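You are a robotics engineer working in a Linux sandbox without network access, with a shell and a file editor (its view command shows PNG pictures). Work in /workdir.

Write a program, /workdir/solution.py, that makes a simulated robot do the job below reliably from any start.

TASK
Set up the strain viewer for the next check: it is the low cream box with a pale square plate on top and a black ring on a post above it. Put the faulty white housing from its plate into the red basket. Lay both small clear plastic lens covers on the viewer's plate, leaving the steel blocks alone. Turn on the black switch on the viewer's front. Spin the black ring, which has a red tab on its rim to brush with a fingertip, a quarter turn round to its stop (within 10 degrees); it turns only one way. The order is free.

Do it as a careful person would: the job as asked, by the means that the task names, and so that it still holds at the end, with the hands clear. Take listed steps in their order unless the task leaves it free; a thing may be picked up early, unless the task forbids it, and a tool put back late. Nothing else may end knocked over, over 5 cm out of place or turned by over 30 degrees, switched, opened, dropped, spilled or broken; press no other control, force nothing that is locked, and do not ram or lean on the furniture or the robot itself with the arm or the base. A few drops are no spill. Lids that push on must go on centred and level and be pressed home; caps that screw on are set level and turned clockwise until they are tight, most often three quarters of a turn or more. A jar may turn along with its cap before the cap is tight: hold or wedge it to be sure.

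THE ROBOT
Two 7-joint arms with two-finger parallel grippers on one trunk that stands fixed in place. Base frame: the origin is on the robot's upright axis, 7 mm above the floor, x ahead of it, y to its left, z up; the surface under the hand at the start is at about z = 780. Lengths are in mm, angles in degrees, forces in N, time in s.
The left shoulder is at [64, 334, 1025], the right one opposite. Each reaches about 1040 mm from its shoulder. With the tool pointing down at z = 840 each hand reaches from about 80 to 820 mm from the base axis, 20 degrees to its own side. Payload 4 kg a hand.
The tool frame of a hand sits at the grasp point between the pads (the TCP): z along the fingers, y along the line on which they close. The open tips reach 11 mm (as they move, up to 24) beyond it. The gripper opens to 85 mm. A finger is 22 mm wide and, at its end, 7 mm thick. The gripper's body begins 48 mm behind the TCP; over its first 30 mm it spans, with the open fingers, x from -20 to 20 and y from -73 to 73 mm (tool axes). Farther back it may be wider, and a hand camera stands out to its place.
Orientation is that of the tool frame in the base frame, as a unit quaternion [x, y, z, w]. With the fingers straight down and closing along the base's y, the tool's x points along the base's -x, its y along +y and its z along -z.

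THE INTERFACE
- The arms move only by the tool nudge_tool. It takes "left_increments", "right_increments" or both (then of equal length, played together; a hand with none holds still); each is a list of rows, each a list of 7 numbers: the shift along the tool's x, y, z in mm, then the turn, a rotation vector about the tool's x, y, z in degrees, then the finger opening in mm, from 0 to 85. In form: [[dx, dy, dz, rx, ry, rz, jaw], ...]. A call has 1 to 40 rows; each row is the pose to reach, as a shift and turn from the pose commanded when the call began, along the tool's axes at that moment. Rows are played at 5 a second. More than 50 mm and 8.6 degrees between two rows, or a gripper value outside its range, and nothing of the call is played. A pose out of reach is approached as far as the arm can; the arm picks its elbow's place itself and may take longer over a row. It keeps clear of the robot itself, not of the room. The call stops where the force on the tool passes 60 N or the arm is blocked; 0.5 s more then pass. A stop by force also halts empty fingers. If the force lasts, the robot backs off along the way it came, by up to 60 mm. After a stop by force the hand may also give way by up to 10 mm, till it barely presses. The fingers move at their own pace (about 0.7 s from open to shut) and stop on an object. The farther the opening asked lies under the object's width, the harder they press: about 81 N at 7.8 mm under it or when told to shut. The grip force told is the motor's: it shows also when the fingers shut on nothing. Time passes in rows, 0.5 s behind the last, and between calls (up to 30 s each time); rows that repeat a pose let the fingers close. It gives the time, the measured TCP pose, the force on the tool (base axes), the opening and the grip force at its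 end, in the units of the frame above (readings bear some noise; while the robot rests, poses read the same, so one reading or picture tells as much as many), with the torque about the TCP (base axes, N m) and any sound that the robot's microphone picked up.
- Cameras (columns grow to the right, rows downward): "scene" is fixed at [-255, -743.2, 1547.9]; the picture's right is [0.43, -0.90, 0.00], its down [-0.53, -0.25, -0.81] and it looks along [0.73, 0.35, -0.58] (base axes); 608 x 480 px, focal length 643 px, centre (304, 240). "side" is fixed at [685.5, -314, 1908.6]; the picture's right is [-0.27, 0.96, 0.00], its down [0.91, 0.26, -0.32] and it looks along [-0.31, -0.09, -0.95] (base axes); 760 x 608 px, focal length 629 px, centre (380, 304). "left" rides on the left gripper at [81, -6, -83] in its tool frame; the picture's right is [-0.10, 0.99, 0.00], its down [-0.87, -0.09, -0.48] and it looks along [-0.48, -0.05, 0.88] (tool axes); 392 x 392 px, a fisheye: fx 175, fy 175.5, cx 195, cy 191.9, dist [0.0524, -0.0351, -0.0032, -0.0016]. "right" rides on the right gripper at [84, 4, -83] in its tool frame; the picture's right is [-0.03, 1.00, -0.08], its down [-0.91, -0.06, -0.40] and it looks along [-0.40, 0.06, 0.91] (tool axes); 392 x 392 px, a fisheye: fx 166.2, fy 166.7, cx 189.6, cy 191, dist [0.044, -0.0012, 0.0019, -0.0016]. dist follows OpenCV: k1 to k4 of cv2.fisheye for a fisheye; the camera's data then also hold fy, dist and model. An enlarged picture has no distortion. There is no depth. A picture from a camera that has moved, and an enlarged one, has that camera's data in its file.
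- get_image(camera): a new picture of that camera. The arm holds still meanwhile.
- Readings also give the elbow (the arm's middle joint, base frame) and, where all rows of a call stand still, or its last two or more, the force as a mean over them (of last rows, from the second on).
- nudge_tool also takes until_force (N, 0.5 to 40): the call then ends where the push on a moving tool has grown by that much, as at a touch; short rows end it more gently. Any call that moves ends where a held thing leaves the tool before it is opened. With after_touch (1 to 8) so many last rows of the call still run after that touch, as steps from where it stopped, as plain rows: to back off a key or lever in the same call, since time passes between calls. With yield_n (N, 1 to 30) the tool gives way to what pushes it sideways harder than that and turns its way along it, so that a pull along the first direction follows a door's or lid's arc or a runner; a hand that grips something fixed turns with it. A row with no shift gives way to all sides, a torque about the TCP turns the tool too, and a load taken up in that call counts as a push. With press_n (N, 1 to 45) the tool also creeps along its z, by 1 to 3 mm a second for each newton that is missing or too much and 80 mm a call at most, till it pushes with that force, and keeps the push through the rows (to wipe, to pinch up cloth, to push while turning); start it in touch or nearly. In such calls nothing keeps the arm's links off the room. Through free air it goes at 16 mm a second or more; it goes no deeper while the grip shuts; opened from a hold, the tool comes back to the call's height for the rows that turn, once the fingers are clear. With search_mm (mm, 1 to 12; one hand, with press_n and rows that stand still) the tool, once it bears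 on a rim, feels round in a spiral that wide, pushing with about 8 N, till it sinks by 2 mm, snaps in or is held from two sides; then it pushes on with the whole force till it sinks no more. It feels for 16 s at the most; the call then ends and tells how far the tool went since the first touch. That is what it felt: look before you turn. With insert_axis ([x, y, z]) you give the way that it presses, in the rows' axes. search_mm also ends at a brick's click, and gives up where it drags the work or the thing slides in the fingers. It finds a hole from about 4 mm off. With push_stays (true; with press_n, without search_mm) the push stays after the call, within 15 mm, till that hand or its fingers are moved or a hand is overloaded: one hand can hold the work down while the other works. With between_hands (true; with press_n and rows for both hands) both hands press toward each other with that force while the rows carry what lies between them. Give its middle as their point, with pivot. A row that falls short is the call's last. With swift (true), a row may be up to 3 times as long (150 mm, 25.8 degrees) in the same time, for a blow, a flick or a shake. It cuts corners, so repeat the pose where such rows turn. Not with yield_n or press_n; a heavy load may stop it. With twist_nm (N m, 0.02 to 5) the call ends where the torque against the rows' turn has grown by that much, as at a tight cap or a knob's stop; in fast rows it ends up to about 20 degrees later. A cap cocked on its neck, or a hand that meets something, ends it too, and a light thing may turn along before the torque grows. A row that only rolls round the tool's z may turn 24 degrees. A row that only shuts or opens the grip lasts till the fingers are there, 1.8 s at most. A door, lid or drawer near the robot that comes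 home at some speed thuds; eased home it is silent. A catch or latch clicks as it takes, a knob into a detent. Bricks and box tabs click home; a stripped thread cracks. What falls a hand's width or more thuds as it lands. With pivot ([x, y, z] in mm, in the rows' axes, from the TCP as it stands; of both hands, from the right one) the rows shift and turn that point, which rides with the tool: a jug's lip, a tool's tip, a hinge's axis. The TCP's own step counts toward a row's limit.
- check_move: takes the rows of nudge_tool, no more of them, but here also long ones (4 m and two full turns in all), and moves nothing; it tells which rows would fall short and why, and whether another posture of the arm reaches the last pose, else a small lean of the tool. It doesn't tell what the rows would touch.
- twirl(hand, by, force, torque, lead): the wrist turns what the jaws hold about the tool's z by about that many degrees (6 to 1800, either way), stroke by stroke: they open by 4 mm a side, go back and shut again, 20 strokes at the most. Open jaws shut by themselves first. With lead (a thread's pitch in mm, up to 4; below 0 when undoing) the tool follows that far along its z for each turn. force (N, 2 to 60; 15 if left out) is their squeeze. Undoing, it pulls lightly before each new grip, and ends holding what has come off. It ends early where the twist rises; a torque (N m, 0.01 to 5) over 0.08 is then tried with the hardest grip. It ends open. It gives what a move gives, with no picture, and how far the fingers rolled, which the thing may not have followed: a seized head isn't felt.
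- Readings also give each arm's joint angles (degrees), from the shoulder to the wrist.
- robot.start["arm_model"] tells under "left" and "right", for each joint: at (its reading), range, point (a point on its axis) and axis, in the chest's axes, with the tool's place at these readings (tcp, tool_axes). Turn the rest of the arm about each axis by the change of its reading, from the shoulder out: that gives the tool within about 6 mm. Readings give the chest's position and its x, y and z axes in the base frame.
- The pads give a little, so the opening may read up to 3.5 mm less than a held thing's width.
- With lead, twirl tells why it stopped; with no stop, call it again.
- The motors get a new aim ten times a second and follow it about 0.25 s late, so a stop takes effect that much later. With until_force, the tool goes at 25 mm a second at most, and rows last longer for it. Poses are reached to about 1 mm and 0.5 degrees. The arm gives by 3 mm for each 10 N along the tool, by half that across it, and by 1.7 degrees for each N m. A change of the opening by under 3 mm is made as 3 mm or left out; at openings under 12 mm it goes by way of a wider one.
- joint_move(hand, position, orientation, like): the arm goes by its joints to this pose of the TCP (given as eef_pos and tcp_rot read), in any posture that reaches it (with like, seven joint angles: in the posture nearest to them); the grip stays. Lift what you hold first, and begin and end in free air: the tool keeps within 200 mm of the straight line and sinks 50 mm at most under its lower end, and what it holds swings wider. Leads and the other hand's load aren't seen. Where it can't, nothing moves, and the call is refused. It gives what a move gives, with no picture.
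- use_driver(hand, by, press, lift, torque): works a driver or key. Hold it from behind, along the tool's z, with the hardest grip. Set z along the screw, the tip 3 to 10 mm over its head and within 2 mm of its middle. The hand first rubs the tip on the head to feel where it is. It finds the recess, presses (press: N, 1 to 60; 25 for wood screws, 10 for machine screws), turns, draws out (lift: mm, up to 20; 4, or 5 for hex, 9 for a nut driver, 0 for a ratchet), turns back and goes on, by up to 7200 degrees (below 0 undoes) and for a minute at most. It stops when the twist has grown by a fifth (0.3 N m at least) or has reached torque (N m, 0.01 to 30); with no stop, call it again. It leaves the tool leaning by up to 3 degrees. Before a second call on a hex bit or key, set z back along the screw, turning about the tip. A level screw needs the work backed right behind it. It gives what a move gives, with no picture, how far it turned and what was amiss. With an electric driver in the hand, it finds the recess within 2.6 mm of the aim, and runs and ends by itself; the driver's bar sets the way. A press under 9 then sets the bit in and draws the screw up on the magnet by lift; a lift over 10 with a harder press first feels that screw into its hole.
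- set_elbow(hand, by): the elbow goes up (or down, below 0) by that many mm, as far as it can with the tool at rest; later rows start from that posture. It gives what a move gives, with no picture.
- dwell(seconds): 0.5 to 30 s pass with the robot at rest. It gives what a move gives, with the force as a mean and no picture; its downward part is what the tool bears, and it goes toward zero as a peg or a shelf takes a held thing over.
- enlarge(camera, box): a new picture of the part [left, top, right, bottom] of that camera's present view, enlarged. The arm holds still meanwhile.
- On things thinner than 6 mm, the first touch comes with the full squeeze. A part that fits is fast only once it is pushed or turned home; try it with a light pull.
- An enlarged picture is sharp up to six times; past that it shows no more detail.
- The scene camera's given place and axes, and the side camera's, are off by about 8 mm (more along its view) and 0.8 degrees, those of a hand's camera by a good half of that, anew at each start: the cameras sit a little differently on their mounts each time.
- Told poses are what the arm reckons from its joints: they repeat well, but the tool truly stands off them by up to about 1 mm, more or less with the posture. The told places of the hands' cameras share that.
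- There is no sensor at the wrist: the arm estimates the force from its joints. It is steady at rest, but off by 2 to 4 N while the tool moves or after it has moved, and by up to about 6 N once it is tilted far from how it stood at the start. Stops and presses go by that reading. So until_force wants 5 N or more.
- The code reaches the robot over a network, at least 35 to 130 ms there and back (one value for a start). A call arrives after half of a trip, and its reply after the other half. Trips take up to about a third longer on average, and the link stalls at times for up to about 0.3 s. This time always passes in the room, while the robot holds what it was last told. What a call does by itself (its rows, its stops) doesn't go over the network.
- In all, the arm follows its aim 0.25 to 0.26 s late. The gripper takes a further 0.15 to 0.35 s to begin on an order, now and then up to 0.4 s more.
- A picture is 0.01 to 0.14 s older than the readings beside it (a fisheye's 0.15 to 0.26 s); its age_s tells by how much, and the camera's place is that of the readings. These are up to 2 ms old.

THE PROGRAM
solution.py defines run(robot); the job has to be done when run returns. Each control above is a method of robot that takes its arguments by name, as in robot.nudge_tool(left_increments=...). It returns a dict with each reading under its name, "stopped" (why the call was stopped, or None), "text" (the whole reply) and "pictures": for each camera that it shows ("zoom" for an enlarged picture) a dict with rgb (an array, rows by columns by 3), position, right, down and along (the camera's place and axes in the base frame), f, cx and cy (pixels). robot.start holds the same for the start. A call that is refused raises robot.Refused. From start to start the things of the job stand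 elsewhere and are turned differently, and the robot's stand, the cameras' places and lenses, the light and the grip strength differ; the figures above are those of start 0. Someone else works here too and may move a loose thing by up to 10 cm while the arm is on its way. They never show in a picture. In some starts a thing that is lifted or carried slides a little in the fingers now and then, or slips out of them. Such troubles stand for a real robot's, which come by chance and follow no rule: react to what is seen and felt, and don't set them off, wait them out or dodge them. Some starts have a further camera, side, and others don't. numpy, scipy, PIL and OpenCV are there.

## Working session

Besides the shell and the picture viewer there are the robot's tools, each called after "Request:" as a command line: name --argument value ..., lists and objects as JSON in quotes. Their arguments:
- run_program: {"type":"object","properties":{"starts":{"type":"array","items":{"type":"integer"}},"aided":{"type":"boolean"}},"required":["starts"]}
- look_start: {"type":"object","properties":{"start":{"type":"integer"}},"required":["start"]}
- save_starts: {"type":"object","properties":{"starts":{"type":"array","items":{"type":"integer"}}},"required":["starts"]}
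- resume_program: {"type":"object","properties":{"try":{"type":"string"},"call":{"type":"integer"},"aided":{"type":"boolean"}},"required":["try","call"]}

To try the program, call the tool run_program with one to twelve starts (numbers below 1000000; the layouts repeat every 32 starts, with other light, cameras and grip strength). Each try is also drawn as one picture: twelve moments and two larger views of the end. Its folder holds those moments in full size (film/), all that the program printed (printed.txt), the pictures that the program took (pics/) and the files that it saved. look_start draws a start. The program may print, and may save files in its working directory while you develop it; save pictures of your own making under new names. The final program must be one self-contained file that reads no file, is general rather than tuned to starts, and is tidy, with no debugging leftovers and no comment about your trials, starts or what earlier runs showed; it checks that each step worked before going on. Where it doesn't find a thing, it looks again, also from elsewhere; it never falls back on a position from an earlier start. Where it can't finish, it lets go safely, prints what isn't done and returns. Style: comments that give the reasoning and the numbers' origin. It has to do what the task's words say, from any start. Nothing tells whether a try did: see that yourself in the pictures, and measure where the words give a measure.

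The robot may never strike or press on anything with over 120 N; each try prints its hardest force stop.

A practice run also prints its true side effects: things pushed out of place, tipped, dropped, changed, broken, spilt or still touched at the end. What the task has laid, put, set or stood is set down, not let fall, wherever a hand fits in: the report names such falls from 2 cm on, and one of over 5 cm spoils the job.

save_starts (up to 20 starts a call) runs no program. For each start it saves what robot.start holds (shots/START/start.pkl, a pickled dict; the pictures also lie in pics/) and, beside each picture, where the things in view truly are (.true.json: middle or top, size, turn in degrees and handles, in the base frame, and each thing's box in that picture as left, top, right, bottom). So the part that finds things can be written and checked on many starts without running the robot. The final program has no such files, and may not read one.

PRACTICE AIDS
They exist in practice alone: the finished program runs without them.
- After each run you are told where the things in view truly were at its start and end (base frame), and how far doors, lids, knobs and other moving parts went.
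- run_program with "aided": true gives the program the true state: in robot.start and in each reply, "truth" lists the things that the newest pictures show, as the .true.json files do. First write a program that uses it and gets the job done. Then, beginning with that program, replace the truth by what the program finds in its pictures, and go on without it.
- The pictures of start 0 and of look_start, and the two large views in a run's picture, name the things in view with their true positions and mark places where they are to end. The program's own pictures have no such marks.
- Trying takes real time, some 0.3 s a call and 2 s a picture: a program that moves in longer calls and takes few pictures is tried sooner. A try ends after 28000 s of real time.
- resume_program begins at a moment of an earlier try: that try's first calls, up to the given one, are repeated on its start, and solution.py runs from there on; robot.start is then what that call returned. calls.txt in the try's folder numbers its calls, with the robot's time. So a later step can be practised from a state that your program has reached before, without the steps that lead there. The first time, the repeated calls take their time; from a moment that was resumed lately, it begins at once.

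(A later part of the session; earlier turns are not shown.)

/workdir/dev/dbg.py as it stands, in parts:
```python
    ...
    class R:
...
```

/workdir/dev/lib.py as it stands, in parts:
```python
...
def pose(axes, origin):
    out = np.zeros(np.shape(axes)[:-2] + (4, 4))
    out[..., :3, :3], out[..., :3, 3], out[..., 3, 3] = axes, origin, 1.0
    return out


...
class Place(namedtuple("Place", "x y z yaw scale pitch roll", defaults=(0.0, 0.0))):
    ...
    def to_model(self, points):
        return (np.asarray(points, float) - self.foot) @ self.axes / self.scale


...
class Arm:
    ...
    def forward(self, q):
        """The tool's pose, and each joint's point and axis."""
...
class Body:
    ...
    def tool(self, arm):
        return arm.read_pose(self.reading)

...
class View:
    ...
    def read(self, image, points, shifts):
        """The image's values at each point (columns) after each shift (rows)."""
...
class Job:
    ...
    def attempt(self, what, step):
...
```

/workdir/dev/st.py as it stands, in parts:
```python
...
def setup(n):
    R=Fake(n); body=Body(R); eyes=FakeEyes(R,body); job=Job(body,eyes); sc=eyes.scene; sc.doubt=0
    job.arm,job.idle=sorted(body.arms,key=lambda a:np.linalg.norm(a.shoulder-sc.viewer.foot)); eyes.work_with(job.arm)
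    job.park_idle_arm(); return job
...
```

Request:
run_program --starts '[46,48,49,50,51,52,53,54]' --aided true

```text
start 46: the program ran to its end; ended at 510 s after 297 calls; force stops 0; side effects: short shot was dropped, not set down; faulty housing was let fall 8 cm into its place; picture: runs/017_start46/film.png
truly, at the start (base frame, mm): faulty housing middle [528.0, -744.0, 850.0], turned 99.0 degrees; reject basket middle [420.0, -461.0, 784.0], turned 104.0 degrees; sample lens cover middle [542.0, -874.0, 764.0], turned 122.0 degrees; strain viewer stage top [524.0, -703.0, 841.0], turned -95.0 degrees; dull lens cover middle [730.0, -686.0, 764.0], turned 160.0 degrees; strain viewer switch middle [420.0, -694.0, 804.0], turned to 0.0 degrees (shut 0.0, open 90.0); strain viewer filter ring middle [517.0, -702.0, 1019.0], turned to 0.0 degrees (shut 0.0, open 90.0); thickness gauge plunger middle [554.0, -196.0, 990.0], slid to -0.0 (shut 0.0, open 42.0)
truly, at the end (base frame, mm): faulty housing middle [427.0, -487.0, 768.0], turned -16.0 degrees; reject basket middle [420.0, -465.0, 784.0], turned 105.0 degrees; sample lens cover middle [493.0, -729.0, 849.0], turned 9.0 degrees; strain viewer stage top [524.0, -703.0, 841.0], turned -95.0 degrees; dull lens cover middle [500.0, -674.0, 849.0], turned 100.0 degrees; strain viewer switch middle [420.0, -694.0, 804.0], turned to 90.0 degrees (shut 0.0, open 90.0); strain viewer filter ring middle [519.0, -705.0, 1019.0], turned to 90.0 degrees (shut 0.0, open 90.0); thickness gauge plunger middle [554.0, -196.0, 990.0], slid to -0.0 (shut 0.0, open 42.0)
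truly, parts that move: strain viewer switch turns from 0 (shut) to 90 (open) degrees: 0 at the start, 0 to 90 on the way, 90 at the end; strain viewer filter ring turns from 0 (shut) to 90 (open) degrees: 0 at the start, 0 to 90 on the way, 90 at the end; thickness gauge plunger slides from 0 (shut) to 42 (open) mm: -0 at the start, -0 to -0 on the way, -0 at the end; test bench third drawer slides from 0 (shut) to 318 (open) mm: 0 at the start, 0 to 0 on the way, 0 at the end
Trying again: TEST DROP housing at [-126.  186.  131.].
Trying again: TEST DROP lens cover at [ -38. -168.  142.].
Trying again: the fingers missed the lens cover.
Trying again: TEST DROP lens cover at [227.  52. 101.].
The strain viewer is set up.

start 48: the program ran to its end; ended at 1568 s after 1826 calls; force stops 0; side effects: dull lens on the floor; dull lens was dropped, not set down; picture: runs/017_start48/film.png
truly, at the start (base frame, mm): faulty housing middle [567.0, -714.0, 881.0], turned 61.0 degrees; reject basket middle [436.0, -439.0, 813.0], turned -129.0 degrees; sample lens cover middle [522.0, -944.0, 792.0], turned 47.0 degrees; strain viewer stage top [504.0, -704.0, 871.0], turned -89.0 degrees; dull lens cover middle [817.0, -607.0, 792.0], turned 94.0 degrees; strain viewer switch middle [398.0, -706.0, 834.0], turned to 0.0 degrees (shut 0.0, open 90.0); strain viewer filter ring middle [497.0, -704.0, 1053.0], turned to 0.0 degrees (shut 0.0, open 90.0); light booth light selector middle [484.0, 127.0, 1210.0], turned to 0.0 degrees (shut 0.0, open 120.0); thickness gauge plunger middle [477.0, -185.0, 1023.0], slid to -0.0 (shut 0.0, open 43.0)
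truly, at the end (base frame, mm): faulty housing middle [436.0, -437.0, 797.0], turned -26.0 degrees; reject basket middle [437.0, -440.0, 813.0], turned -129.0 degrees; sample lens cover middle [479.0, -731.0, 879.0], turned 136.0 degrees; strain viewer stage top [504.0, -704.0, 871.0], turned -89.0 degrees; dull lens cover middle [340.0, -1189.0, 17.0], turned 102.0 degrees; strain viewer switch middle [398.0, -706.0, 834.0], turned to 90.0 degrees (shut 0.0, open 90.0); strain viewer filter ring middle [500.0, -706.0, 1053.0], turned to 90.0 degrees (shut 0.0, open 90.0); colour chip middle [324.0, 634.0, 790.0], turned -85.0 degrees; colour chip middle [323.0, 710.0, 790.0], turned -90.0 degrees; chip tray middle [360.0, 711.0, 798.0], turned -89.0 degrees; colour chip middle [400.0, 636.0, 790.0], turned -92.0 degrees; colour chip middle [321.0, 785.0, 790.0], turned -92.0 degrees; colour chip middle [398.0, 712.0, 790.0], turned -92.0 degrees
truly, parts that move: strain viewer switch turns from 0 (shut) to 90 (open) degrees: 0 at the start, 0 to 90 on the way, 90 at the end; strain viewer filter ring turns from 0 (shut) to 90 (open) degrees: 0 at the start, 0 to 90 on the way, 90 at the end; light booth light selector turns from 0 (shut) to 120 (open) degrees: 0 at the start, 0 to 0 on the way, 0 at the end; thickness gauge plunger slides from 0 (shut) to 43 (open) mm: -0 at the start, -0 to -0 on the way, -0 at the end; test bench third drawer slides from 0 (shut) to 325 (open) mm: 0 at the start, 0 to 0 on the way, 0 at the end
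Trying again: the housing isn't seen where it was.
Trying again: TEST DROP housing at [-72. 212. 149.].
Trying again: TEST DROP lens cover at [  99. -213.  259.].
Could not lay one lens cover on the plate: the lens cover isn't to be found.
Trying again: TEST DROP lens cover at [-96. -10. 157.].
Trying again: the lens cover isn't seen where it was.
Trying again: the lens cover isn't seen where it was.
Could not lay one lens cover on the plate: the lens cover isn't to be found.
Not done: lay one lens cover on the plate.

start 49: the program ran to its end; ended at 1996 s after 1965 calls; force stops 0; side effects: sample lens on the floor; sample lens was dropped, not set down; picture: runs/017_start49/film.png
truly, at the start (base frame, mm): faulty housing middle [496.0, -425.0, 842.0], turned -58.0 degrees; reject basket middle [466.0, -174.0, 776.0], turned 73.0 degrees; sample lens cover middle [440.0, -634.0, 755.0], turned 160.0 degrees; strain viewer stage top [473.0, -478.0, 833.0], turned -88.0 degrees; dull lens cover middle [798.0, -238.0, 755.0], turned 171.0 degrees; strain viewer switch middle [369.0, -482.0, 796.0], turned to 0.0 degrees (shut 0.0, open 90.0); strain viewer filter ring middle [466.0, -478.0, 1010.0], turned to 0.0 degrees (shut 0.0, open 90.0); thickness gauge plunger middle [436.0, 28.0, 981.0], slid to -0.0 (shut 0.0, open 42.0)
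truly, at the end (base frame, mm): faulty housing middle [468.0, -161.0, 760.0], turned -13.0 degrees; reject basket middle [469.0, -162.0, 776.0], turned 78.0 degrees; sample lens cover middle [894.0, -965.0, -1.0], turned -134.0 degrees; strain viewer stage top [473.0, -478.0, 833.0], turned -88.0 degrees; dull lens cover middle [445.0, -452.0, 840.0], turned 107.0 degrees; strain viewer switch middle [369.0, -482.0, 796.0], turned to 90.0 degrees (shut 0.0, open 90.0); strain viewer filter ring middle [468.0, -480.0, 1010.0], turned to 90.0 degrees (shut 0.0, open 90.0); light booth light selector middle [437.0, 333.0, 1163.0], turned to 0.0 degrees (shut 0.0, open 120.0); colour record sheet middle [304.0, 466.0, 748.0], its own corners [[228.0, 554.0, 748.0], [253.0, 362.0, 748.0], [381.0, 378.0, 748.0], [356.0, 570.0, 748.0]], 100% lying open
truly, parts that move: strain viewer switch turns from 0 (shut) to 90 (open) degrees: 0 at the start, 0 to 90 on the way, 90 at the end; strain viewer filter ring turns from 0 (shut) to 90 (open) degrees: 0 at the start, 0 to 90 on the way, 90 at the end; thickness gauge plunger slides from 0 (shut) to 42 (open) mm: -0 at the start, -0 to -0 on the way, -0 at the end; test bench third drawer slides from 0 (shut) to 318 (open) mm: 0 at the start, 0 to 0 on the way, 0 at the end; light booth light selector turns from 0 (shut) to 120 (open) degrees: 0 at the start, 0 to 0 on the way, 0 at the end
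Trying again: TEST DROP housing at [ 16. 157. 169.].
Could not put the faulty housing into the basket: the hand can't get at the housing.
Trying again: TEST DROP lens cover at [ -41. -107.  164.].
Could not lay one lens cover on the plate: the lens cover isn't to be found.
Trying again: TEST DROP lens cover at [222. 107. 137.].
Could not lay one lens cover on the plate: the lens cover isn't to be found.
Not done: lay one lens cover on the plate.

start 50: the program ran to its end; ended at 596 s after 340 calls; force stops 0; side effects: none; picture: runs/017_start50/film.png
truly, at the start (base frame, mm): faulty housing middle [547.0, -695.0, 890.0], turned 59.0 degrees; reject basket middle [567.0, -304.0, 821.0], turned -176.0 degrees; sample lens cover middle [646.0, -882.0, 800.0], turned -171.0 degrees; strain viewer stage top [586.0, -669.0, 880.0], turned -89.0 degrees; dull lens cover middle [756.0, -465.0, 800.0], turned -150.0 degrees; strain viewer switch middle [478.0, -671.0, 842.0], turned to 0.0 degrees (shut 0.0, open 90.0); strain viewer filter ring middle [579.0, -669.0, 1064.0], turned to 0.0 degrees (shut 0.0, open 90.0); light booth light selector middle [566.0, 172.0, 1222.0], turned to 0.0 degrees (shut 0.0, open 120.0); thickness gauge plunger middle [559.0, -143.0, 1034.0], slid to -0.0 (shut 0.0, open 43.0)
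truly, at the end (base frame, mm): 
truly, parts that move: strain viewer switch turns from 0 (shut) to 90 (open) degrees: 0 at the start, 0 to 0 on the way, 0 at the end; strain viewer filter ring turns from 0 (shut) to 90 (open) degrees: 0 at the start, 0 to 0 on the way, 0 at the end; light booth light selector turns from 0 (shut) to 120 (open) degrees: 0 at the start, 0 to 0 on the way, 0 at the end; thickness gauge plunger slides from 0 (shut) to 43 (open) mm: -0 at the start, -0 to -0 on the way, -0 at the end; test bench third drawer slides from 0 (shut) to 329 (open) mm: 0 at the start, 0 to 0 on the way, 0 at the end
Trying again: TEST DROP housing at [-210.   76.  206.].
Trying again: the lens cover isn't seen where it was.
Trying again: TEST DROP lens cover at [-67. -79. 165.].
Trying again: TEST DROP lens cover at [ 24.  46. 404.].
The strain viewer is set up.

start 51: the program ran to its end; ended at 3424 s after 3519 calls; force stops 0; side effects: short shot on the floor; sample lens on the floor; short shot was dropped, not set down; dull lens was dropped, not set down; sample lens was dropped, not set down; picture: runs/017_start51/film.png
truly, at the start (base frame, mm): faulty housing middle [601.0, -600.0, 863.0], turned 53.0 degrees; reject basket middle [458.0, -376.0, 797.0], turned -86.0 degrees; sample lens cover middle [489.0, -639.0, 776.0], turned -18.0 degrees; strain viewer stage top [628.0, -578.0, 854.0], turned -83.0 degrees; dull lens cover middle [645.0, -206.0, 776.0], turned -67.0 degrees; strain viewer switch middle [523.0, -591.0, 817.0], turned to 0.0 degrees (shut 0.0, open 90.0); strain viewer filter ring middle [621.0, -579.0, 1034.0], turned to 0.0 degrees (shut 0.0, open 90.0); thickness gauge plunger middle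 [552.0, -70.0, 1004.0], slid to -0.0 (shut 0.0, open 42.0); light booth light selector middle [530.0, 238.0, 1189.0], turned to -0.0 degrees (shut 0.0, open 120.0)
truly, at the end (base frame, mm): 
truly, parts that move: strain viewer switch turns from 0 (shut) to 90 (open) degrees: 0 at the start, 0 to 0 on the way, 0 at the end; strain viewer filter ring turns from 0 (shut) to 90 (open) degrees: 0 at the start, 0 to 0 on the way, 0 at the end; thickness gauge plunger slides from 0 (shut) to 42 (open) mm: -0 at the start, -0 to -0 on the way, -0 at the end; light booth light selector turns from 0 (shut) to 120 (open) degrees: -0 at the start, -0 to -0 on the way, -0 at the end; test bench third drawer slides from 0 (shut) to 322 (open) mm: 0 at the start, 0 to 0 on the way, 0 at the end
Trying again: TEST DROP housing at [-148.  102.  151.].
Could not put the faulty housing into the basket: the housing isn't to be found.
Trying again: TEST DROP lens cover at [ -11. -187.  394.].
Trying again: the lens cover slipped out of the fingers.
Trying again: the lens cover slipped out of the fingers.
Trying again: the arm was stopped on its way (stopped (right hand): the held thing left the tool; the commanded pose is now the measured one).
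Could not lay the other lens cover on the plate: the lens cover isn't to be found.
Could not put the faulty housing into the basket: the housing isn't to be found.
Could not lay the other lens cover on the plate: the lens cover isn't to be found.
Not done: put the faulty housing into the basket; lay the other lens cover on the plate.

start 52: the program ran to its end; ended at 673 s after 413 calls; force stops 0; side effects: none; picture: runs/017_start52/film.png
truly, at the start (base frame, mm): faulty housing middle [428.0, -527.0, 958.0], turned 112.0 degrees; reject basket middle [475.0, -282.0, 884.0], turned -13.0 degrees; sample lens cover middle [394.0, -748.0, 861.0], turned 127.0 degrees; strain viewer stage top [492.0, -555.0, 947.0], turned -92.0 degrees; dull lens cover middle [657.0, -312.0, 861.0], turned 139.0 degrees; strain viewer switch middle [376.0, -550.0, 906.0], turned to 0.0 degrees (shut 0.0, open 90.0); strain viewer filter ring middle [484.0, -555.0, 1145.0], turned to 0.0 degrees (shut 0.0, open 90.0); colour record sheet middle [392.0, 510.0, 853.0], its own corners [[315.0, 615.0, 853.0], [325.0, 399.0, 853.0], [469.0, 406.0, 853.0], [459.0, 622.0, 853.0]], 100% lying open; thickness gauge plunger middle [498.0, 12.0, 1113.0], slid to -0.0 (shut 0.0, open 46.0)
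truly, at the end (base frame, mm): faulty housing middle [476.0, -279.0, 866.0], turned -129.0 degrees; reject basket middle [475.0, -282.0, 884.0], turned -13.0 degrees; sample lens cover middle [522.0, -585.0, 956.0], turned 58.0 degrees; strain viewer stage top [492.0, -555.0, 947.0], turned -92.0 degrees; dull lens cover middle [446.0, -382.0, 861.0], turned 61.0 degrees; strain viewer switch middle [376.0, -550.0, 906.0], turned to 90.0 degrees (shut 0.0, open 90.0); strain viewer filter ring middle [487.0, -557.0, 1145.0], turned to 90.0 degrees (shut 0.0, open 90.0); colour record sheet middle [392.0, 510.0, 853.0], its own corners [[315.0, 615.0, 853.0], [325.0, 399.0, 853.0], [469.0, 406.0, 853.0], [459.0, 622.0, 853.0]], 100% lying open; thickness gauge plunger middle [498.0, 12.0, 1113.0], slid to -0.0 (shut 0.0, open 46.0)
truly, parts that move: strain viewer switch turns from 0 (shut) to 90 (open) degrees: 0 at the start, 0 to 90 on the way, 90 at the end; strain viewer filter ring turns from 0 (shut) to 90 (open) degrees: 0 at the start, 0 to 90 on the way, 90 at the end; thickness gauge plunger slides from 0 (shut) to 46 (open) mm: -0 at the start, -0 to -0 on the way, -0 at the end; test bench third drawer slides from 0 (shut) to 355 (open) mm: 0 at the start, 0 to 0 on the way, 0 at the end
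Trying again: TEST DROP housing at [-27. 213. 119.].
Trying again: TEST DROP lens cover at [ -90. -116.  149.].
Trying again: TEST DROP lens cover at [ 26. 134. 144.].
Could not lay the other lens cover on the plate: the hand can't get at the lens cover.
Could not lay the other lens cover on the plate: the hand can't get at the lens cover.
Not done: lay the other lens cover on the plate.

start 53: the program ran to its end; ended at 1784 s after 1682 calls; force stops 0; side effects: sample lens on the floor; sample lens was dropped, not set down; short shot was dropped, not set down; faulty housing was let fall 9 cm into its place; picture: runs/017_start53/film.png
truly, at the start (base frame, mm): faulty housing middle [555.0, -493.0, 981.0], turned -136.0 degrees; reject basket middle [425.0, -245.0, 904.0], turned -10.0 degrees; sample lens cover middle [298.0, -772.0, 880.0], turned 54.0 degrees; strain viewer stage top [527.0, -515.0, 970.0], turned -88.0 degrees; dull lens cover middle [819.0, -511.0, 880.0], turned -50.0 degrees; strain viewer switch middle [406.0, -519.0, 927.0], turned to 0.0 degrees (shut 0.0, open 90.0); strain viewer filter ring middle [519.0, -515.0, 1175.0], turned to 0.0 degrees (shut 0.0, open 90.0); thickness gauge plunger middle [493.0, 72.0, 1142.0], slid to -0.0 (shut 0.0, open 48.0); colour record sheet middle [347.0, 581.0, 872.0], its own corners [[260.0, 684.0, 872.0], [286.0, 461.0, 872.0], [434.0, 478.0, 872.0], [409.0, 701.0, 872.0]], 100% lying open
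truly, at the end (base frame, mm): faulty housing middle [470.0, -286.0, 886.0], turned -128.0 degrees; reject basket middle [424.0, -246.0, 904.0], turned -11.0 degrees; sample lens cover middle [93.0, -902.0, 4.0], turned 149.0 degrees; strain viewer stage top [527.0, -515.0, 970.0], turned -88.0 degrees; dull lens cover middle [497.0, -547.0, 978.0], turned 122.0 degrees; strain viewer switch middle [406.0, -519.0, 927.0], turned to 90.0 degrees (shut 0.0, open 90.0); strain viewer filter ring middle [521.0, -518.0, 1175.0], turned to 90.0 degrees (shut 0.0, open 90.0); thickness gauge plunger middle [493.0, 72.0, 1142.0], slid to -0.0 (shut 0.0, open 48.0); colour record sheet middle [347.0, 581.0, 872.0], its own corners [[260.0, 684.0, 872.0], [286.0, 461.0, 872.0], [434.0, 478.0, 872.0], [409.0, 701.0, 872.0]], 100% lying open
truly, parts that move: strain viewer switch turns from 0 (shut) to 90 (open) degrees: 0 at the start, 0 to 90 on the way, 90 at the end; strain viewer filter ring turns from 0 (shut) to 90 (open) degrees: 0 at the start, 0 to 90 on the way, 90 at the end; thickness gauge plunger slides from 0 (shut) to 48 (open) mm: -0 at the start, -0 to -0 on the way, -0 at the end; test bench third drawer slides from 0 (shut) to 368 (open) mm: 0 at the start, 0 to 0 on the way, 0 at the end; light booth light selector turns from 0 (shut) to 120 (open) degrees: 0 at the start, 0 to 0 on the way, 0 at the end
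Trying again: TEST DROP housing at [-33. 237. 118.].
Trying again: TEST DROP lens cover at [147.  94. 143.].
Trying again: the arm was stopped on its way (stopped (right hand): the held thing left the tool; the commanded pose is now the measured one).
Trying again: TEST DROP lens cover at [ -96. -256.  315.].
Could not lay the other lens cover on the plate: the lens cover isn't to be found.
Could not lay the other lens cover on the plate: the lens cover isn't to be found.
Not done: lay the other lens cover on the plate.

start 54: the program ran to its end; ended at 550 s after 304 calls; force stops 0; side effects: none; picture: runs/017_start54/film.png
truly, at the start (base frame, mm): faulty housing middle [514.0, -565.0, 990.0], turned 77.0 degrees; reject basket middle [436.0, -256.0, 915.0], turned 176.0 degrees; sample lens cover middle [278.0, -855.0, 890.0], turned 15.0 degrees; strain viewer stage top [437.0, -596.0, 981.0], turned -92.0 degrees; dull lens cover middle [343.0, -415.0, 890.0], turned -56.0 degrees; strain viewer switch middle [315.0, -592.0, 938.0], turned to 0.0 degrees (shut 0.0, open 90.0); strain viewer filter ring middle [429.0, -595.0, 1188.0], turned to 0.0 degrees (shut 0.0, open 90.0); colour record sheet middle [316.0, 517.0, 882.0], its own corners [[233.0, 626.0, 882.0], [247.0, 400.0, 882.0], [398.0, 409.0, 882.0], [384.0, 635.0, 882.0]], 100% lying open; thickness gauge plunger middle [434.0, -3.0, 1154.0], slid to -0.0 (shut 0.0, open 48.0); test bench third drawer middle [346.0, -583.0, 745.0], slid to 0.0 (shut 0.0, open 371.0)
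truly, at the end (base frame, mm): faulty housing middle [381.0, -228.0, 896.0], turned -34.0 degrees; reject basket middle [435.0, -251.0, 915.0], turned 178.0 degrees; sample lens cover middle [470.0, -566.0, 989.0], turned 148.0 degrees; strain viewer stage top [437.0, -596.0, 981.0], turned -92.0 degrees; dull lens cover middle [404.0, -626.0, 989.0], turned -137.0 degrees; strain viewer switch middle [315.0, -592.0, 938.0], turned to 90.0 degrees (shut 0.0, open 90.0); strain viewer filter ring middle [432.0, -598.0, 1188.0], turned to 90.0 degrees (shut 0.0, open 90.0); colour record sheet middle [316.0, 517.0, 882.0], its own corners [[233.0, 626.0, 882.0], [247.0, 400.0, 882.0], [398.0, 409.0, 882.0], [384.0, 635.0, 882.0]], 100% lying open; thickness gauge plunger middle [434.0, -3.0, 1154.0], slid to -0.0 (shut 0.0, open 48.0)
truly, parts that move: strain viewer switch turns from 0 (shut) to 90 (open) degrees: 0 at the start, 0 to 90 on the way, 90 at the end; strain viewer filter ring turns from 0 (shut) to 90 (open) degrees: 0 at the start, 0 to 90 on the way, 90 at the end; thickness gauge plunger slides from 0 (shut) to 48 (open) mm: -0 at the start, -0 to -0 on the way, -0 at the end; test bench third drawer slides from 0 (shut) to 371 (open) mm: 0 at the start, 0 to 0 on the way, 0 at the end
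Trying again: TEST DROP housing at [-45. 264. 111.].
Trying again: TEST DROP lens cover at [ -81. -208.  101.].
Trying again: TEST DROP lens cover at [ 51. 141. 366.].
The strain viewer is set up.
```

```bash
cd /workdir/runs; F='measure_viewer\|set_jaw 85\|find_anywhere True\|bask at\|changed by as much'; echo 51; grep -v "$F" 017_start51/trace.txt | grep -v 'find_anywhere False\|find_near False' | cut -c1-150 | sed 's/ cpu.*//' | sed -n 9,60p; echo 52;  grep -v "$F" 017_start52/trace.txt | grep -B2 -m1 'plan_transfer None' | cut -c1-150; for n in 49 46 53; do echo $n; grep -v "$F" 017_start$n/trace.txt | grep -B1 -A1 'plan_transfer None\|plan_push' | cut -c1-150; done
```

```text
51
85 #60 confirm True hous at [-32.2 -20.1  92.2] yaw 47 sh 0 ERR [-0.4 -0.8  0.4] 0.1 tilt 0 [0.66]
90 #60 stroke 0.5 
92 #60 set_jaw 40.4 44.9 
101 #60 set_jaw 54.4 54.4 
104 #60 set_jaw 40.4 40.4 
106 #60 set_jaw 59.9 60.4 
821 #702   ! joint_move None F [-7.6, 2.4, 1.5] w 85.2 dq 11 []
944 #846 confirm True lens at [ 64.  393.5   0.2] yaw 106 sh 0 ERR [ 0.  -0.3  0.3] 0.0 tilt 0 [0.45]
996 #847 find_near True lens at [ 64.1 393.6   0.2] yaw 106 sh 0 ERR [ 0.2 -0.2  0.3] -0.3 tilt 0 [0.81]
996 #847 plan_transfer 7.1 tilt 44 w 33 
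1004 #847 set_jaw 48.3 48.4 
1008 #848 confirm True lens at [ 64.1 393.8  -0.3] yaw 106 sh 0 ERR [ 0.1  0.  -0.1] -0.2 tilt 0 [0.7]
1012 #848 stroke 0.4 
1015 #848 set_jaw 28.8 31.6 
1026 #848 set_jaw 42.8 42.8 
1029 #848 set_jaw 28.8 28.3 
1031 #848 set_jaw 48.3 48.8 
1037 #852 find_near True lens at [ -38.3 -179.5   -0.1] yaw 44 sh 1 ERR [ 0.  -0.2  0.1] -0.2 tilt 180 [0.04, 0.68]
1037 #852 plan_transfer 8.1 tilt 30 w 33 
1045 #852 set_jaw 48.3 48.4 
1051 #853 confirm True lens at [ -38.2 -179.4   -0. ] yaw 44 sh 1 ERR [ 0.  -0.2  0.1] -0.4 tilt 180 [0.7]
1055 #853 stroke 0.6 
1058 #853 set_jaw 28.8 31.6 
1059 #853   ! nudge_tool stopped in row 6 (right hand): the held thing left the tool; the commanded pose is now the F [-3.1, 2.8, 0.0] w 29.2 dq 0 []
1063 #853 set_jaw 48.3 48.0 
1069 #856 find_near True lens at [ -38.1 -180.2   -0.1] yaw 44 sh 1 ERR [ 0.3 -0.9  0.1] 0.0 tilt 180 [0.7]
1069 #856 plan_transfer 8.1 tilt 57 w 33 
1078 #856 set_jaw 56.4 57.1 
1090 #857 confirm True lens at [ -37.9 -180.2   -0.2] yaw 44 sh 1 ERR [ 0.4 -0.8 -0. ] 0.1 tilt 180 [0.74]
1095 #857 stroke 0.4 
1098 #857 set_jaw 28.8 31.6 
1100 #857   ! nudge_tool stopped in row 7 (right hand): the held thing left the tool; the commanded pose is now the F [-5.8, 3.0, -0.9] w 28.3 dq 0 []
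1103 #857 set_jaw 56.4 56.4 
1109 #859 find_near True lens at [ -26.5 -181.6   -0. ] yaw 161 sh 1 ERR [11.2 -1.   0.1] -63.0 tilt 180 [0.75]
1109 #859 plan_transfer 10.4 tilt 44 w 33 
1118 #859 set_jaw 63.3 63.1 
1126 #860 confirm True lens at [ -26.6 -181.9    0.1] yaw 161 sh 1 ERR [11.1 -1.2  0.2] -63.0 tilt 180 [0.74]
1131 #860 stroke 0.2 
1133 #860 set_jaw 28.8 31.6 
1154 #860 stroke 9.2 
1156 #860 set_jaw 63.3 63.6 
1166 #863 find_near True lens at [-24.7  24.5  92. ] yaw 124 sh 1 ERR [113.6  80.5  86.1] -31.0 tilt 0 [0.48]
1166 #864 confirm True lens at [-155.8  -47.2   -0.3] yaw 155 sh 0 ERR [-0.4 -0.1 -0.2] -0.6 tilt 0 [0.52]
1171 #867 find_near True lens at [-156.2  -46.8    0.1] yaw 155 sh 0 ERR [-0.7  0.2  0.2] -0.6 tilt 0 [0.67]
1171 #867 plan_transfer 9.1 tilt 44 w 33 
1178 #867 set_jaw 48.3 48.4 
1185 #868 confirm True lens at [-156.1  -47.1   -0.1] yaw 155 sh 0 ERR [-0.6 -0.1 -0. ] -0.5 tilt 0 [0.72]
1190 #868 stroke 0.7 
1192 #868 set_jaw 28.8 31.6 
1198 #868   ! joint_move stopped (right hand): the held thing left the tool; the commanded pose is now the measured F [-5.3, 3.4, 1.7] w 29.2 dq 1 []
1200 #868 set_jaw 48.3 48.0 
1344 #1052   ! joint_move None F [-7.6, 4.7, 1.8] w 85.2 dq 1 []
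52
373 #148 set_jaw 60.7 60.8  cpu 0
382 #151 find_near True lens at [  8.1 150.4  -0.2] yaw 93 sh 1 ERR [-2.2 -1.6 -0.2] -0.4 tilt 0 [0.71] cpu 0
382 #151 plan_transfer None  cpu 2
49
178 #55 find_near True hous at [ 34.6 168.5   0.1] yaw 317 sh 0 ERR [ 0.2 -0.1 -0.4] -0.4 tilt 0 [0.72] cpu 1
178 #55 plan_transfer None  cpu 1
178 #55 plan_transfer None  cpu 1
178 #55 plan_push [ 52.3 195.8   0.1]  cpu 9
194 #55 set_jaw 0.0 0.0  cpu 0
--
273 #102 find_near True hous at [ 60.  192.1   0. ] yaw 329 sh 0 ERR [-0.3 -0.3 -0.4] -0.3 tilt 0 [0.74] cpu 0
273 #102 plan_transfer None  cpu 1
273 #102 plan_transfer None  cpu 1
273 #103 confirm True lens at [ -42.3 -167.     0.8] yaw 158 sh 0 ERR [0.6 0.7 0.3] 0.8 tilt 0 [0.67] cpu 0
--
1124 #949 find_near True hous at [ 61.3 191.7   0. ] yaw 329 sh 0 ERR [ 1.  -0.8 -0.3] -0.4 tilt 0 [0.71] cpu 1
1124 #949 plan_transfer None  cpu 1
1124 #949 plan_transfer None  cpu 1
1124 #949 plan_push [ 44.7 163.7   0. ]  cpu 27
1158 #949 set_jaw 0.0 0.0  cpu 0
--
1181 #953 find_near True hous at [ 51.4 182.5  -0.1] yaw 335 sh 0 ERR [-0.8 -2.6 -0.4] 0.5 tilt 0 [0.63] cpu 1
1181 #953 plan_transfer None  cpu 1
1181 #953 plan_transfer None  cpu 1
1181 #953 plan_push [ 80.9 168.8  -0.1]  cpu 3
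1191 #953 set_jaw 0.0 0.0  cpu 0
--
1213 #957 find_near True hous at [ 81.4 175.   -0.2] yaw 339 sh 0 ERR [-0.9  0.6 -0.6] 0.0 tilt 0 [0.85] cpu 1
1213 #957 plan_transfer None  cpu 1
1213 #957 plan_transfer None  cpu 1
1213 #957 plan_push [111.7 163.1  -0.2]  cpu 3
1223 #957 set_jaw 0.0 0.0  cpu 0
46
50 #28 find_near True hous at [  8.8 -43.   91.9] yaw 104 sh 0 ERR [-0.1 -0.1  0.2] -0.0 tilt 0 [0.8] cpu 1
50 #28 plan_transfer None  cpu 1
50 #28 plan_transfer None  cpu 1
50 #28 plan_push [  0.8 -11.4  91.9]  cpu 2
58 #28 set_jaw 0.0 0.0  cpu 0
53
95 #36 find_near True hous at [-47.6 216.4   3.8] yaw 230 sh 0 ERR [-1.3  0.1  0.8] -0.6 tilt 0 [0.77] cpu 1
95 #36 plan_transfer None  cpu 1
95 #37 confirm True lens at [271.7  -2.3   0.1] yaw 128 sh 0 ERR [-3.   0.9 -0.3] -0.8 tilt 0 [0.33] cpu 0
--
142 #43 find_near True lens at [133.9 107.   13.8] yaw 103 sh 2 ERR [-1.2 -0.4 -0.6] -0.1 tilt 90 [0.62] cpu 0
142 #43 plan_transfer None  cpu 0
142 #43 plan_transfer None  cpu 0
142 #43 plan_push [103.6 234.5  13.8]  cpu 92
176 #43 set_jaw 0.0 0.0  cpu 0
--
236 #51 find_near True lens at [178.2 198.8  -0. ] yaw 166 sh 2 ERR [-0.4 -0.  -0.4] 0.0 tilt 90 [0.04, 0.61] cpu 1
236 #51 plan_transfer None  cpu 0
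236 #51 plan_transfer None  cpu 0
236 #51 plan_push [128.2 210.8  -0. ]  cpu 35
270 #51 set_jaw 0.0 0.0  cpu 0
--
1057 #773 find_near True hous at [-47.7 215.4   3.7] yaw 230 sh 0 ERR [-1.1 -0.7  0.5] -0.8 tilt 0 [0.73] cpu 1
1057 #773 plan_transfer None  cpu 1
1057 #774 confirm True lens at [-28.5 -29.   92.1] yaw 120 sh 0 ERR [-0.6 -0.3  0. ] -0.4 tilt 0 [0.8] cpu 0
```

```bash
cd /workdir/runs; grep -h refused 01[3-7]_*/trace.txt 2>/dev/null | cut -d' ' -f3- | sort | uniq -c | sort -rn | head; grep -l -i refused 0*/printed.txt 0*/calls.txt | head -20; sed -n 20,34p 017_start54/calls.txt | cut -c1-200; cat ../dev/t5.py | head -30
```

```text
     11 refused joint_move the robot refused a move (it found no way there; nothing moved)
003_start0/printed.txt
007_start1/printed.txt
007_start5/printed.txt
007_start6/printed.txt
013_start25/printed.txt
013_start33/printed.txt
013_start37/printed.txt
20 34.5 s enlarge
21 34.8 s enlarge
22 34.9 s enlarge
23 35.9 s enlarge
24 36.2 s enlarge
25 36.5 s enlarge
26 36.6 s enlarge
27 36.7 s enlarge
28 36.8 s enlarge
29 37.1 s enlarge
30 37.2 s enlarge
31 37.4 s enlarge
32 37.5 s enlarge
33 38.1 s enlarge
34 38.2 s enlarge
from fake import *
import multiprocessing as mp
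def one(n):
    R=Fake(n); body=Body(R); eyes=FakeEyes(R,body); job=Job(body,eyes); sc=eyes.scene; sc.doubt=0; rg=np.random.default_rng(n)
    job.arm,job.idle=sorted(body.arms,key=lambda a:np.linalg.norm(a.shoulder-sc.viewer.foot)); job.park_idle_arm(); p=job.planner(); m=sc.viewer.to_base([0,0,100])
    O=p.options([Stroke([t],0) for e in eye_points(m,(260,450),(30,55)) for t in look_poses(job.arm,e,m)],least=20,most=300); out=[]
    for _ in range(8):
        a,b=(O[i].first for i in rg.integers(len(O),size=2)); t0=time.time(); w=p.route(a,b,22); out.append((w is not None,time.time()-t0,len(w or ()),np.abs(np.diff(w,axis=0)).max(1).sum()/np.abs(a-b).max() if w else 0))
    return out
with mp.get_context('fork').Pool(2) as P: X=np.array(sum(P.map(one,range(32)),[]))
ok=X[:,0]>0; print(ok.mean(),'t ok',X[ok,1].mean(),'t fail',X[~ok,1].mean(),'len',X[ok,2].mean(),X[ok,3].mean(),X[ok,3].max())
```

```bash
cd /workdir/dev; cat > cb.py <<'EOF'
"""carry benchmark: cb.py layouts...  -> how high and how near the edges loads travel"""
import sys
a=sys.argv[1:]; sys.argv=['x']; exec(open('st.py').read().split("if __name__")[0])
import multiprocessing as mp, pickle
def risk(P):
    x,y,z=P.T; z=np.maximum(z-8,0); d=100-np.maximum(abs(x),abs(y)); top=(d>0)&(z>85)
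    p=0.4*(np.exp(-np.maximum(x+260,-50)/(0.8*z+10))+np.exp(-np.maximum(y+300,-50)/(0.8*z+10)))+0.05*np.minimum(z/100,1.5)
    return np.minimum(p,1)*np.where(top,np.exp(-np.maximum(d,0)/(0.8*np.maximum(z-92,0)+10)),1)
def one(n):
    job=setup(n); sc=job.scene; body=job.body; R=body.robot; arm=job.arm; T=[]; out=[]
    job.holding=lambda: R.held is not None
    sj=body.set_jaw
    def set_jaw(arm,o):
        R.held=1 if job.way_out and 0<o<body.jaw[arm] else None
        R.w[arm.hand]=body.jaw[arm]=o
    body.set_jaw=set_jaw
    jm,nt=R.joint_move,R.nudge_tool
    def rec(tools,dt):
        if R.held: T.extend([*p,dt/len(tools)] for p in sc.viewer.to_model(tools[:,:3,3]+15*tools[:,:3,2]))
    def jm2(**k):
        q,t=R.q[arm.hand],R.t; r=jm(**k); rec(arm.forward(np.linspace(q,R.q[arm.hand],20))[0],R.t-t); return r
    def nt2(**k):
        P,t=body.tool(arm),R.t; r=nt(**k); rows=np.array(k[arm.hand+'_increments']); rec(P@pose(Rotation.from_rotvec(rows[:,3:6],degrees=True).as_matrix(),rows[:,:3]),R.t-t); return r
    R.joint_move,R.nudge_tool=jm2,nt2
    for k,step in enumerate((job.bin_housing,partial(job.lay_cover,sc.covers[0]),partial(job.lay_cover,sc.covers[1]))):
        T.clear(); t0=time.process_time(); ok=job.attempt(f'{n}/{k}',step); A=np.array(T)
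        out.append((n,k,ok,A[:,3].sum(),A[:,2].max(),risk(A[:,:3])@A[:,3],risk(A[:,:3]).max(),time.process_time()-t0,A) if len(A) else (n,k,ok,0,0,0,0,0,np.zeros((1,4))))
    return out
with mp.get_context('fork').Pool(2) as P: X=sum(P.map(one,list(map(int,a)) or range(32),1),[])
pickle.dump(X,open('cb.pkl','wb')); M=np.array([x[:8] for x in X],float); np.set_printoptions(precision=2,suppress=True)
print('n k ok time maxz risk*t maxrisk cpu')
for k in range(3): print(M[M[:,1]==k].mean(0))
print(M[np.argsort(-M[:,5])[:10]])
im=np.full((1000,1500,3),255,np.uint8)
for x in X:
    k=x[1]; A=x[8]; px=lambda p:(int(k*500+300-p[1]*.55),int(300-p[0]*.55))
    for r in ((-260,-300,470,500),(-100,-100,100,100)): cv2.rectangle(im,px(r[:2]),px(r[2:]),(0,0,0))
    t=np.cumsum(A[:,3])/max(A[:,3].sum(),1)
    for i,(p,q) in enumerate(zip(A,A[1:])):
        c=cv2.applyColorMap(np.uint8([[min(p[2],255)]]),cv2.COLORMAP_JET)[0,0].tolist(); cv2.line(im,px(p),px(q),c,2)
        cv2.line(im,(int(k*500+t[i]*480),int(990-p[2])),(int(k*500+t[i+1]*480),int(990-q[2])),c,1)
cv2.imwrite('cb.png',im)
EOF
export OMP_NUM_THREADS=1 OPENBLAS_NUM_THREADS=1; time python3 cb.py
```

```text
n k ok time maxz risk*t maxrisk cpu
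[ 15.5    0.     1.    14.78 223.16   2.04   0.28   5.16]
[ 15.5    1.     1.    10.26 152.73   1.06   0.26   7.41]
[ 15.5    2.     1.    12.57 182.45   0.87   0.15   7.98]
[[  3.     0.     1.    31.7  492.47  11.     0.63  11.06]
 [ 22.     2.     1.    31.27 247.52   5.67   0.4   22.2 ]
 [ 25.     0.     1.    17.36 342.12   3.98   0.52  13.37]
 [ 24.     0.     1.    18.92 481.47   3.96   0.47   4.72]
 [ 31.     0.     1.    18.57 267.56   3.68   0.35   5.08]
 [ 27.     2.     1.    22.84 469.6    3.56   0.41   2.53]
 [ 20.     0.     1.    19.43 242.3    3.33   0.34   5.04]
 [  9.     0.     1.    15.4  266.52   3.2    0.58   4.36]
 [  1.     0.     1.    18.96 422.68   3.16   0.36   4.11]
 [ 18.     0.     1.    16.37 232.24   3.13   0.57   3.91]]
real	5m55.381s
user	11m15.644s
sys	0m0.604s
```

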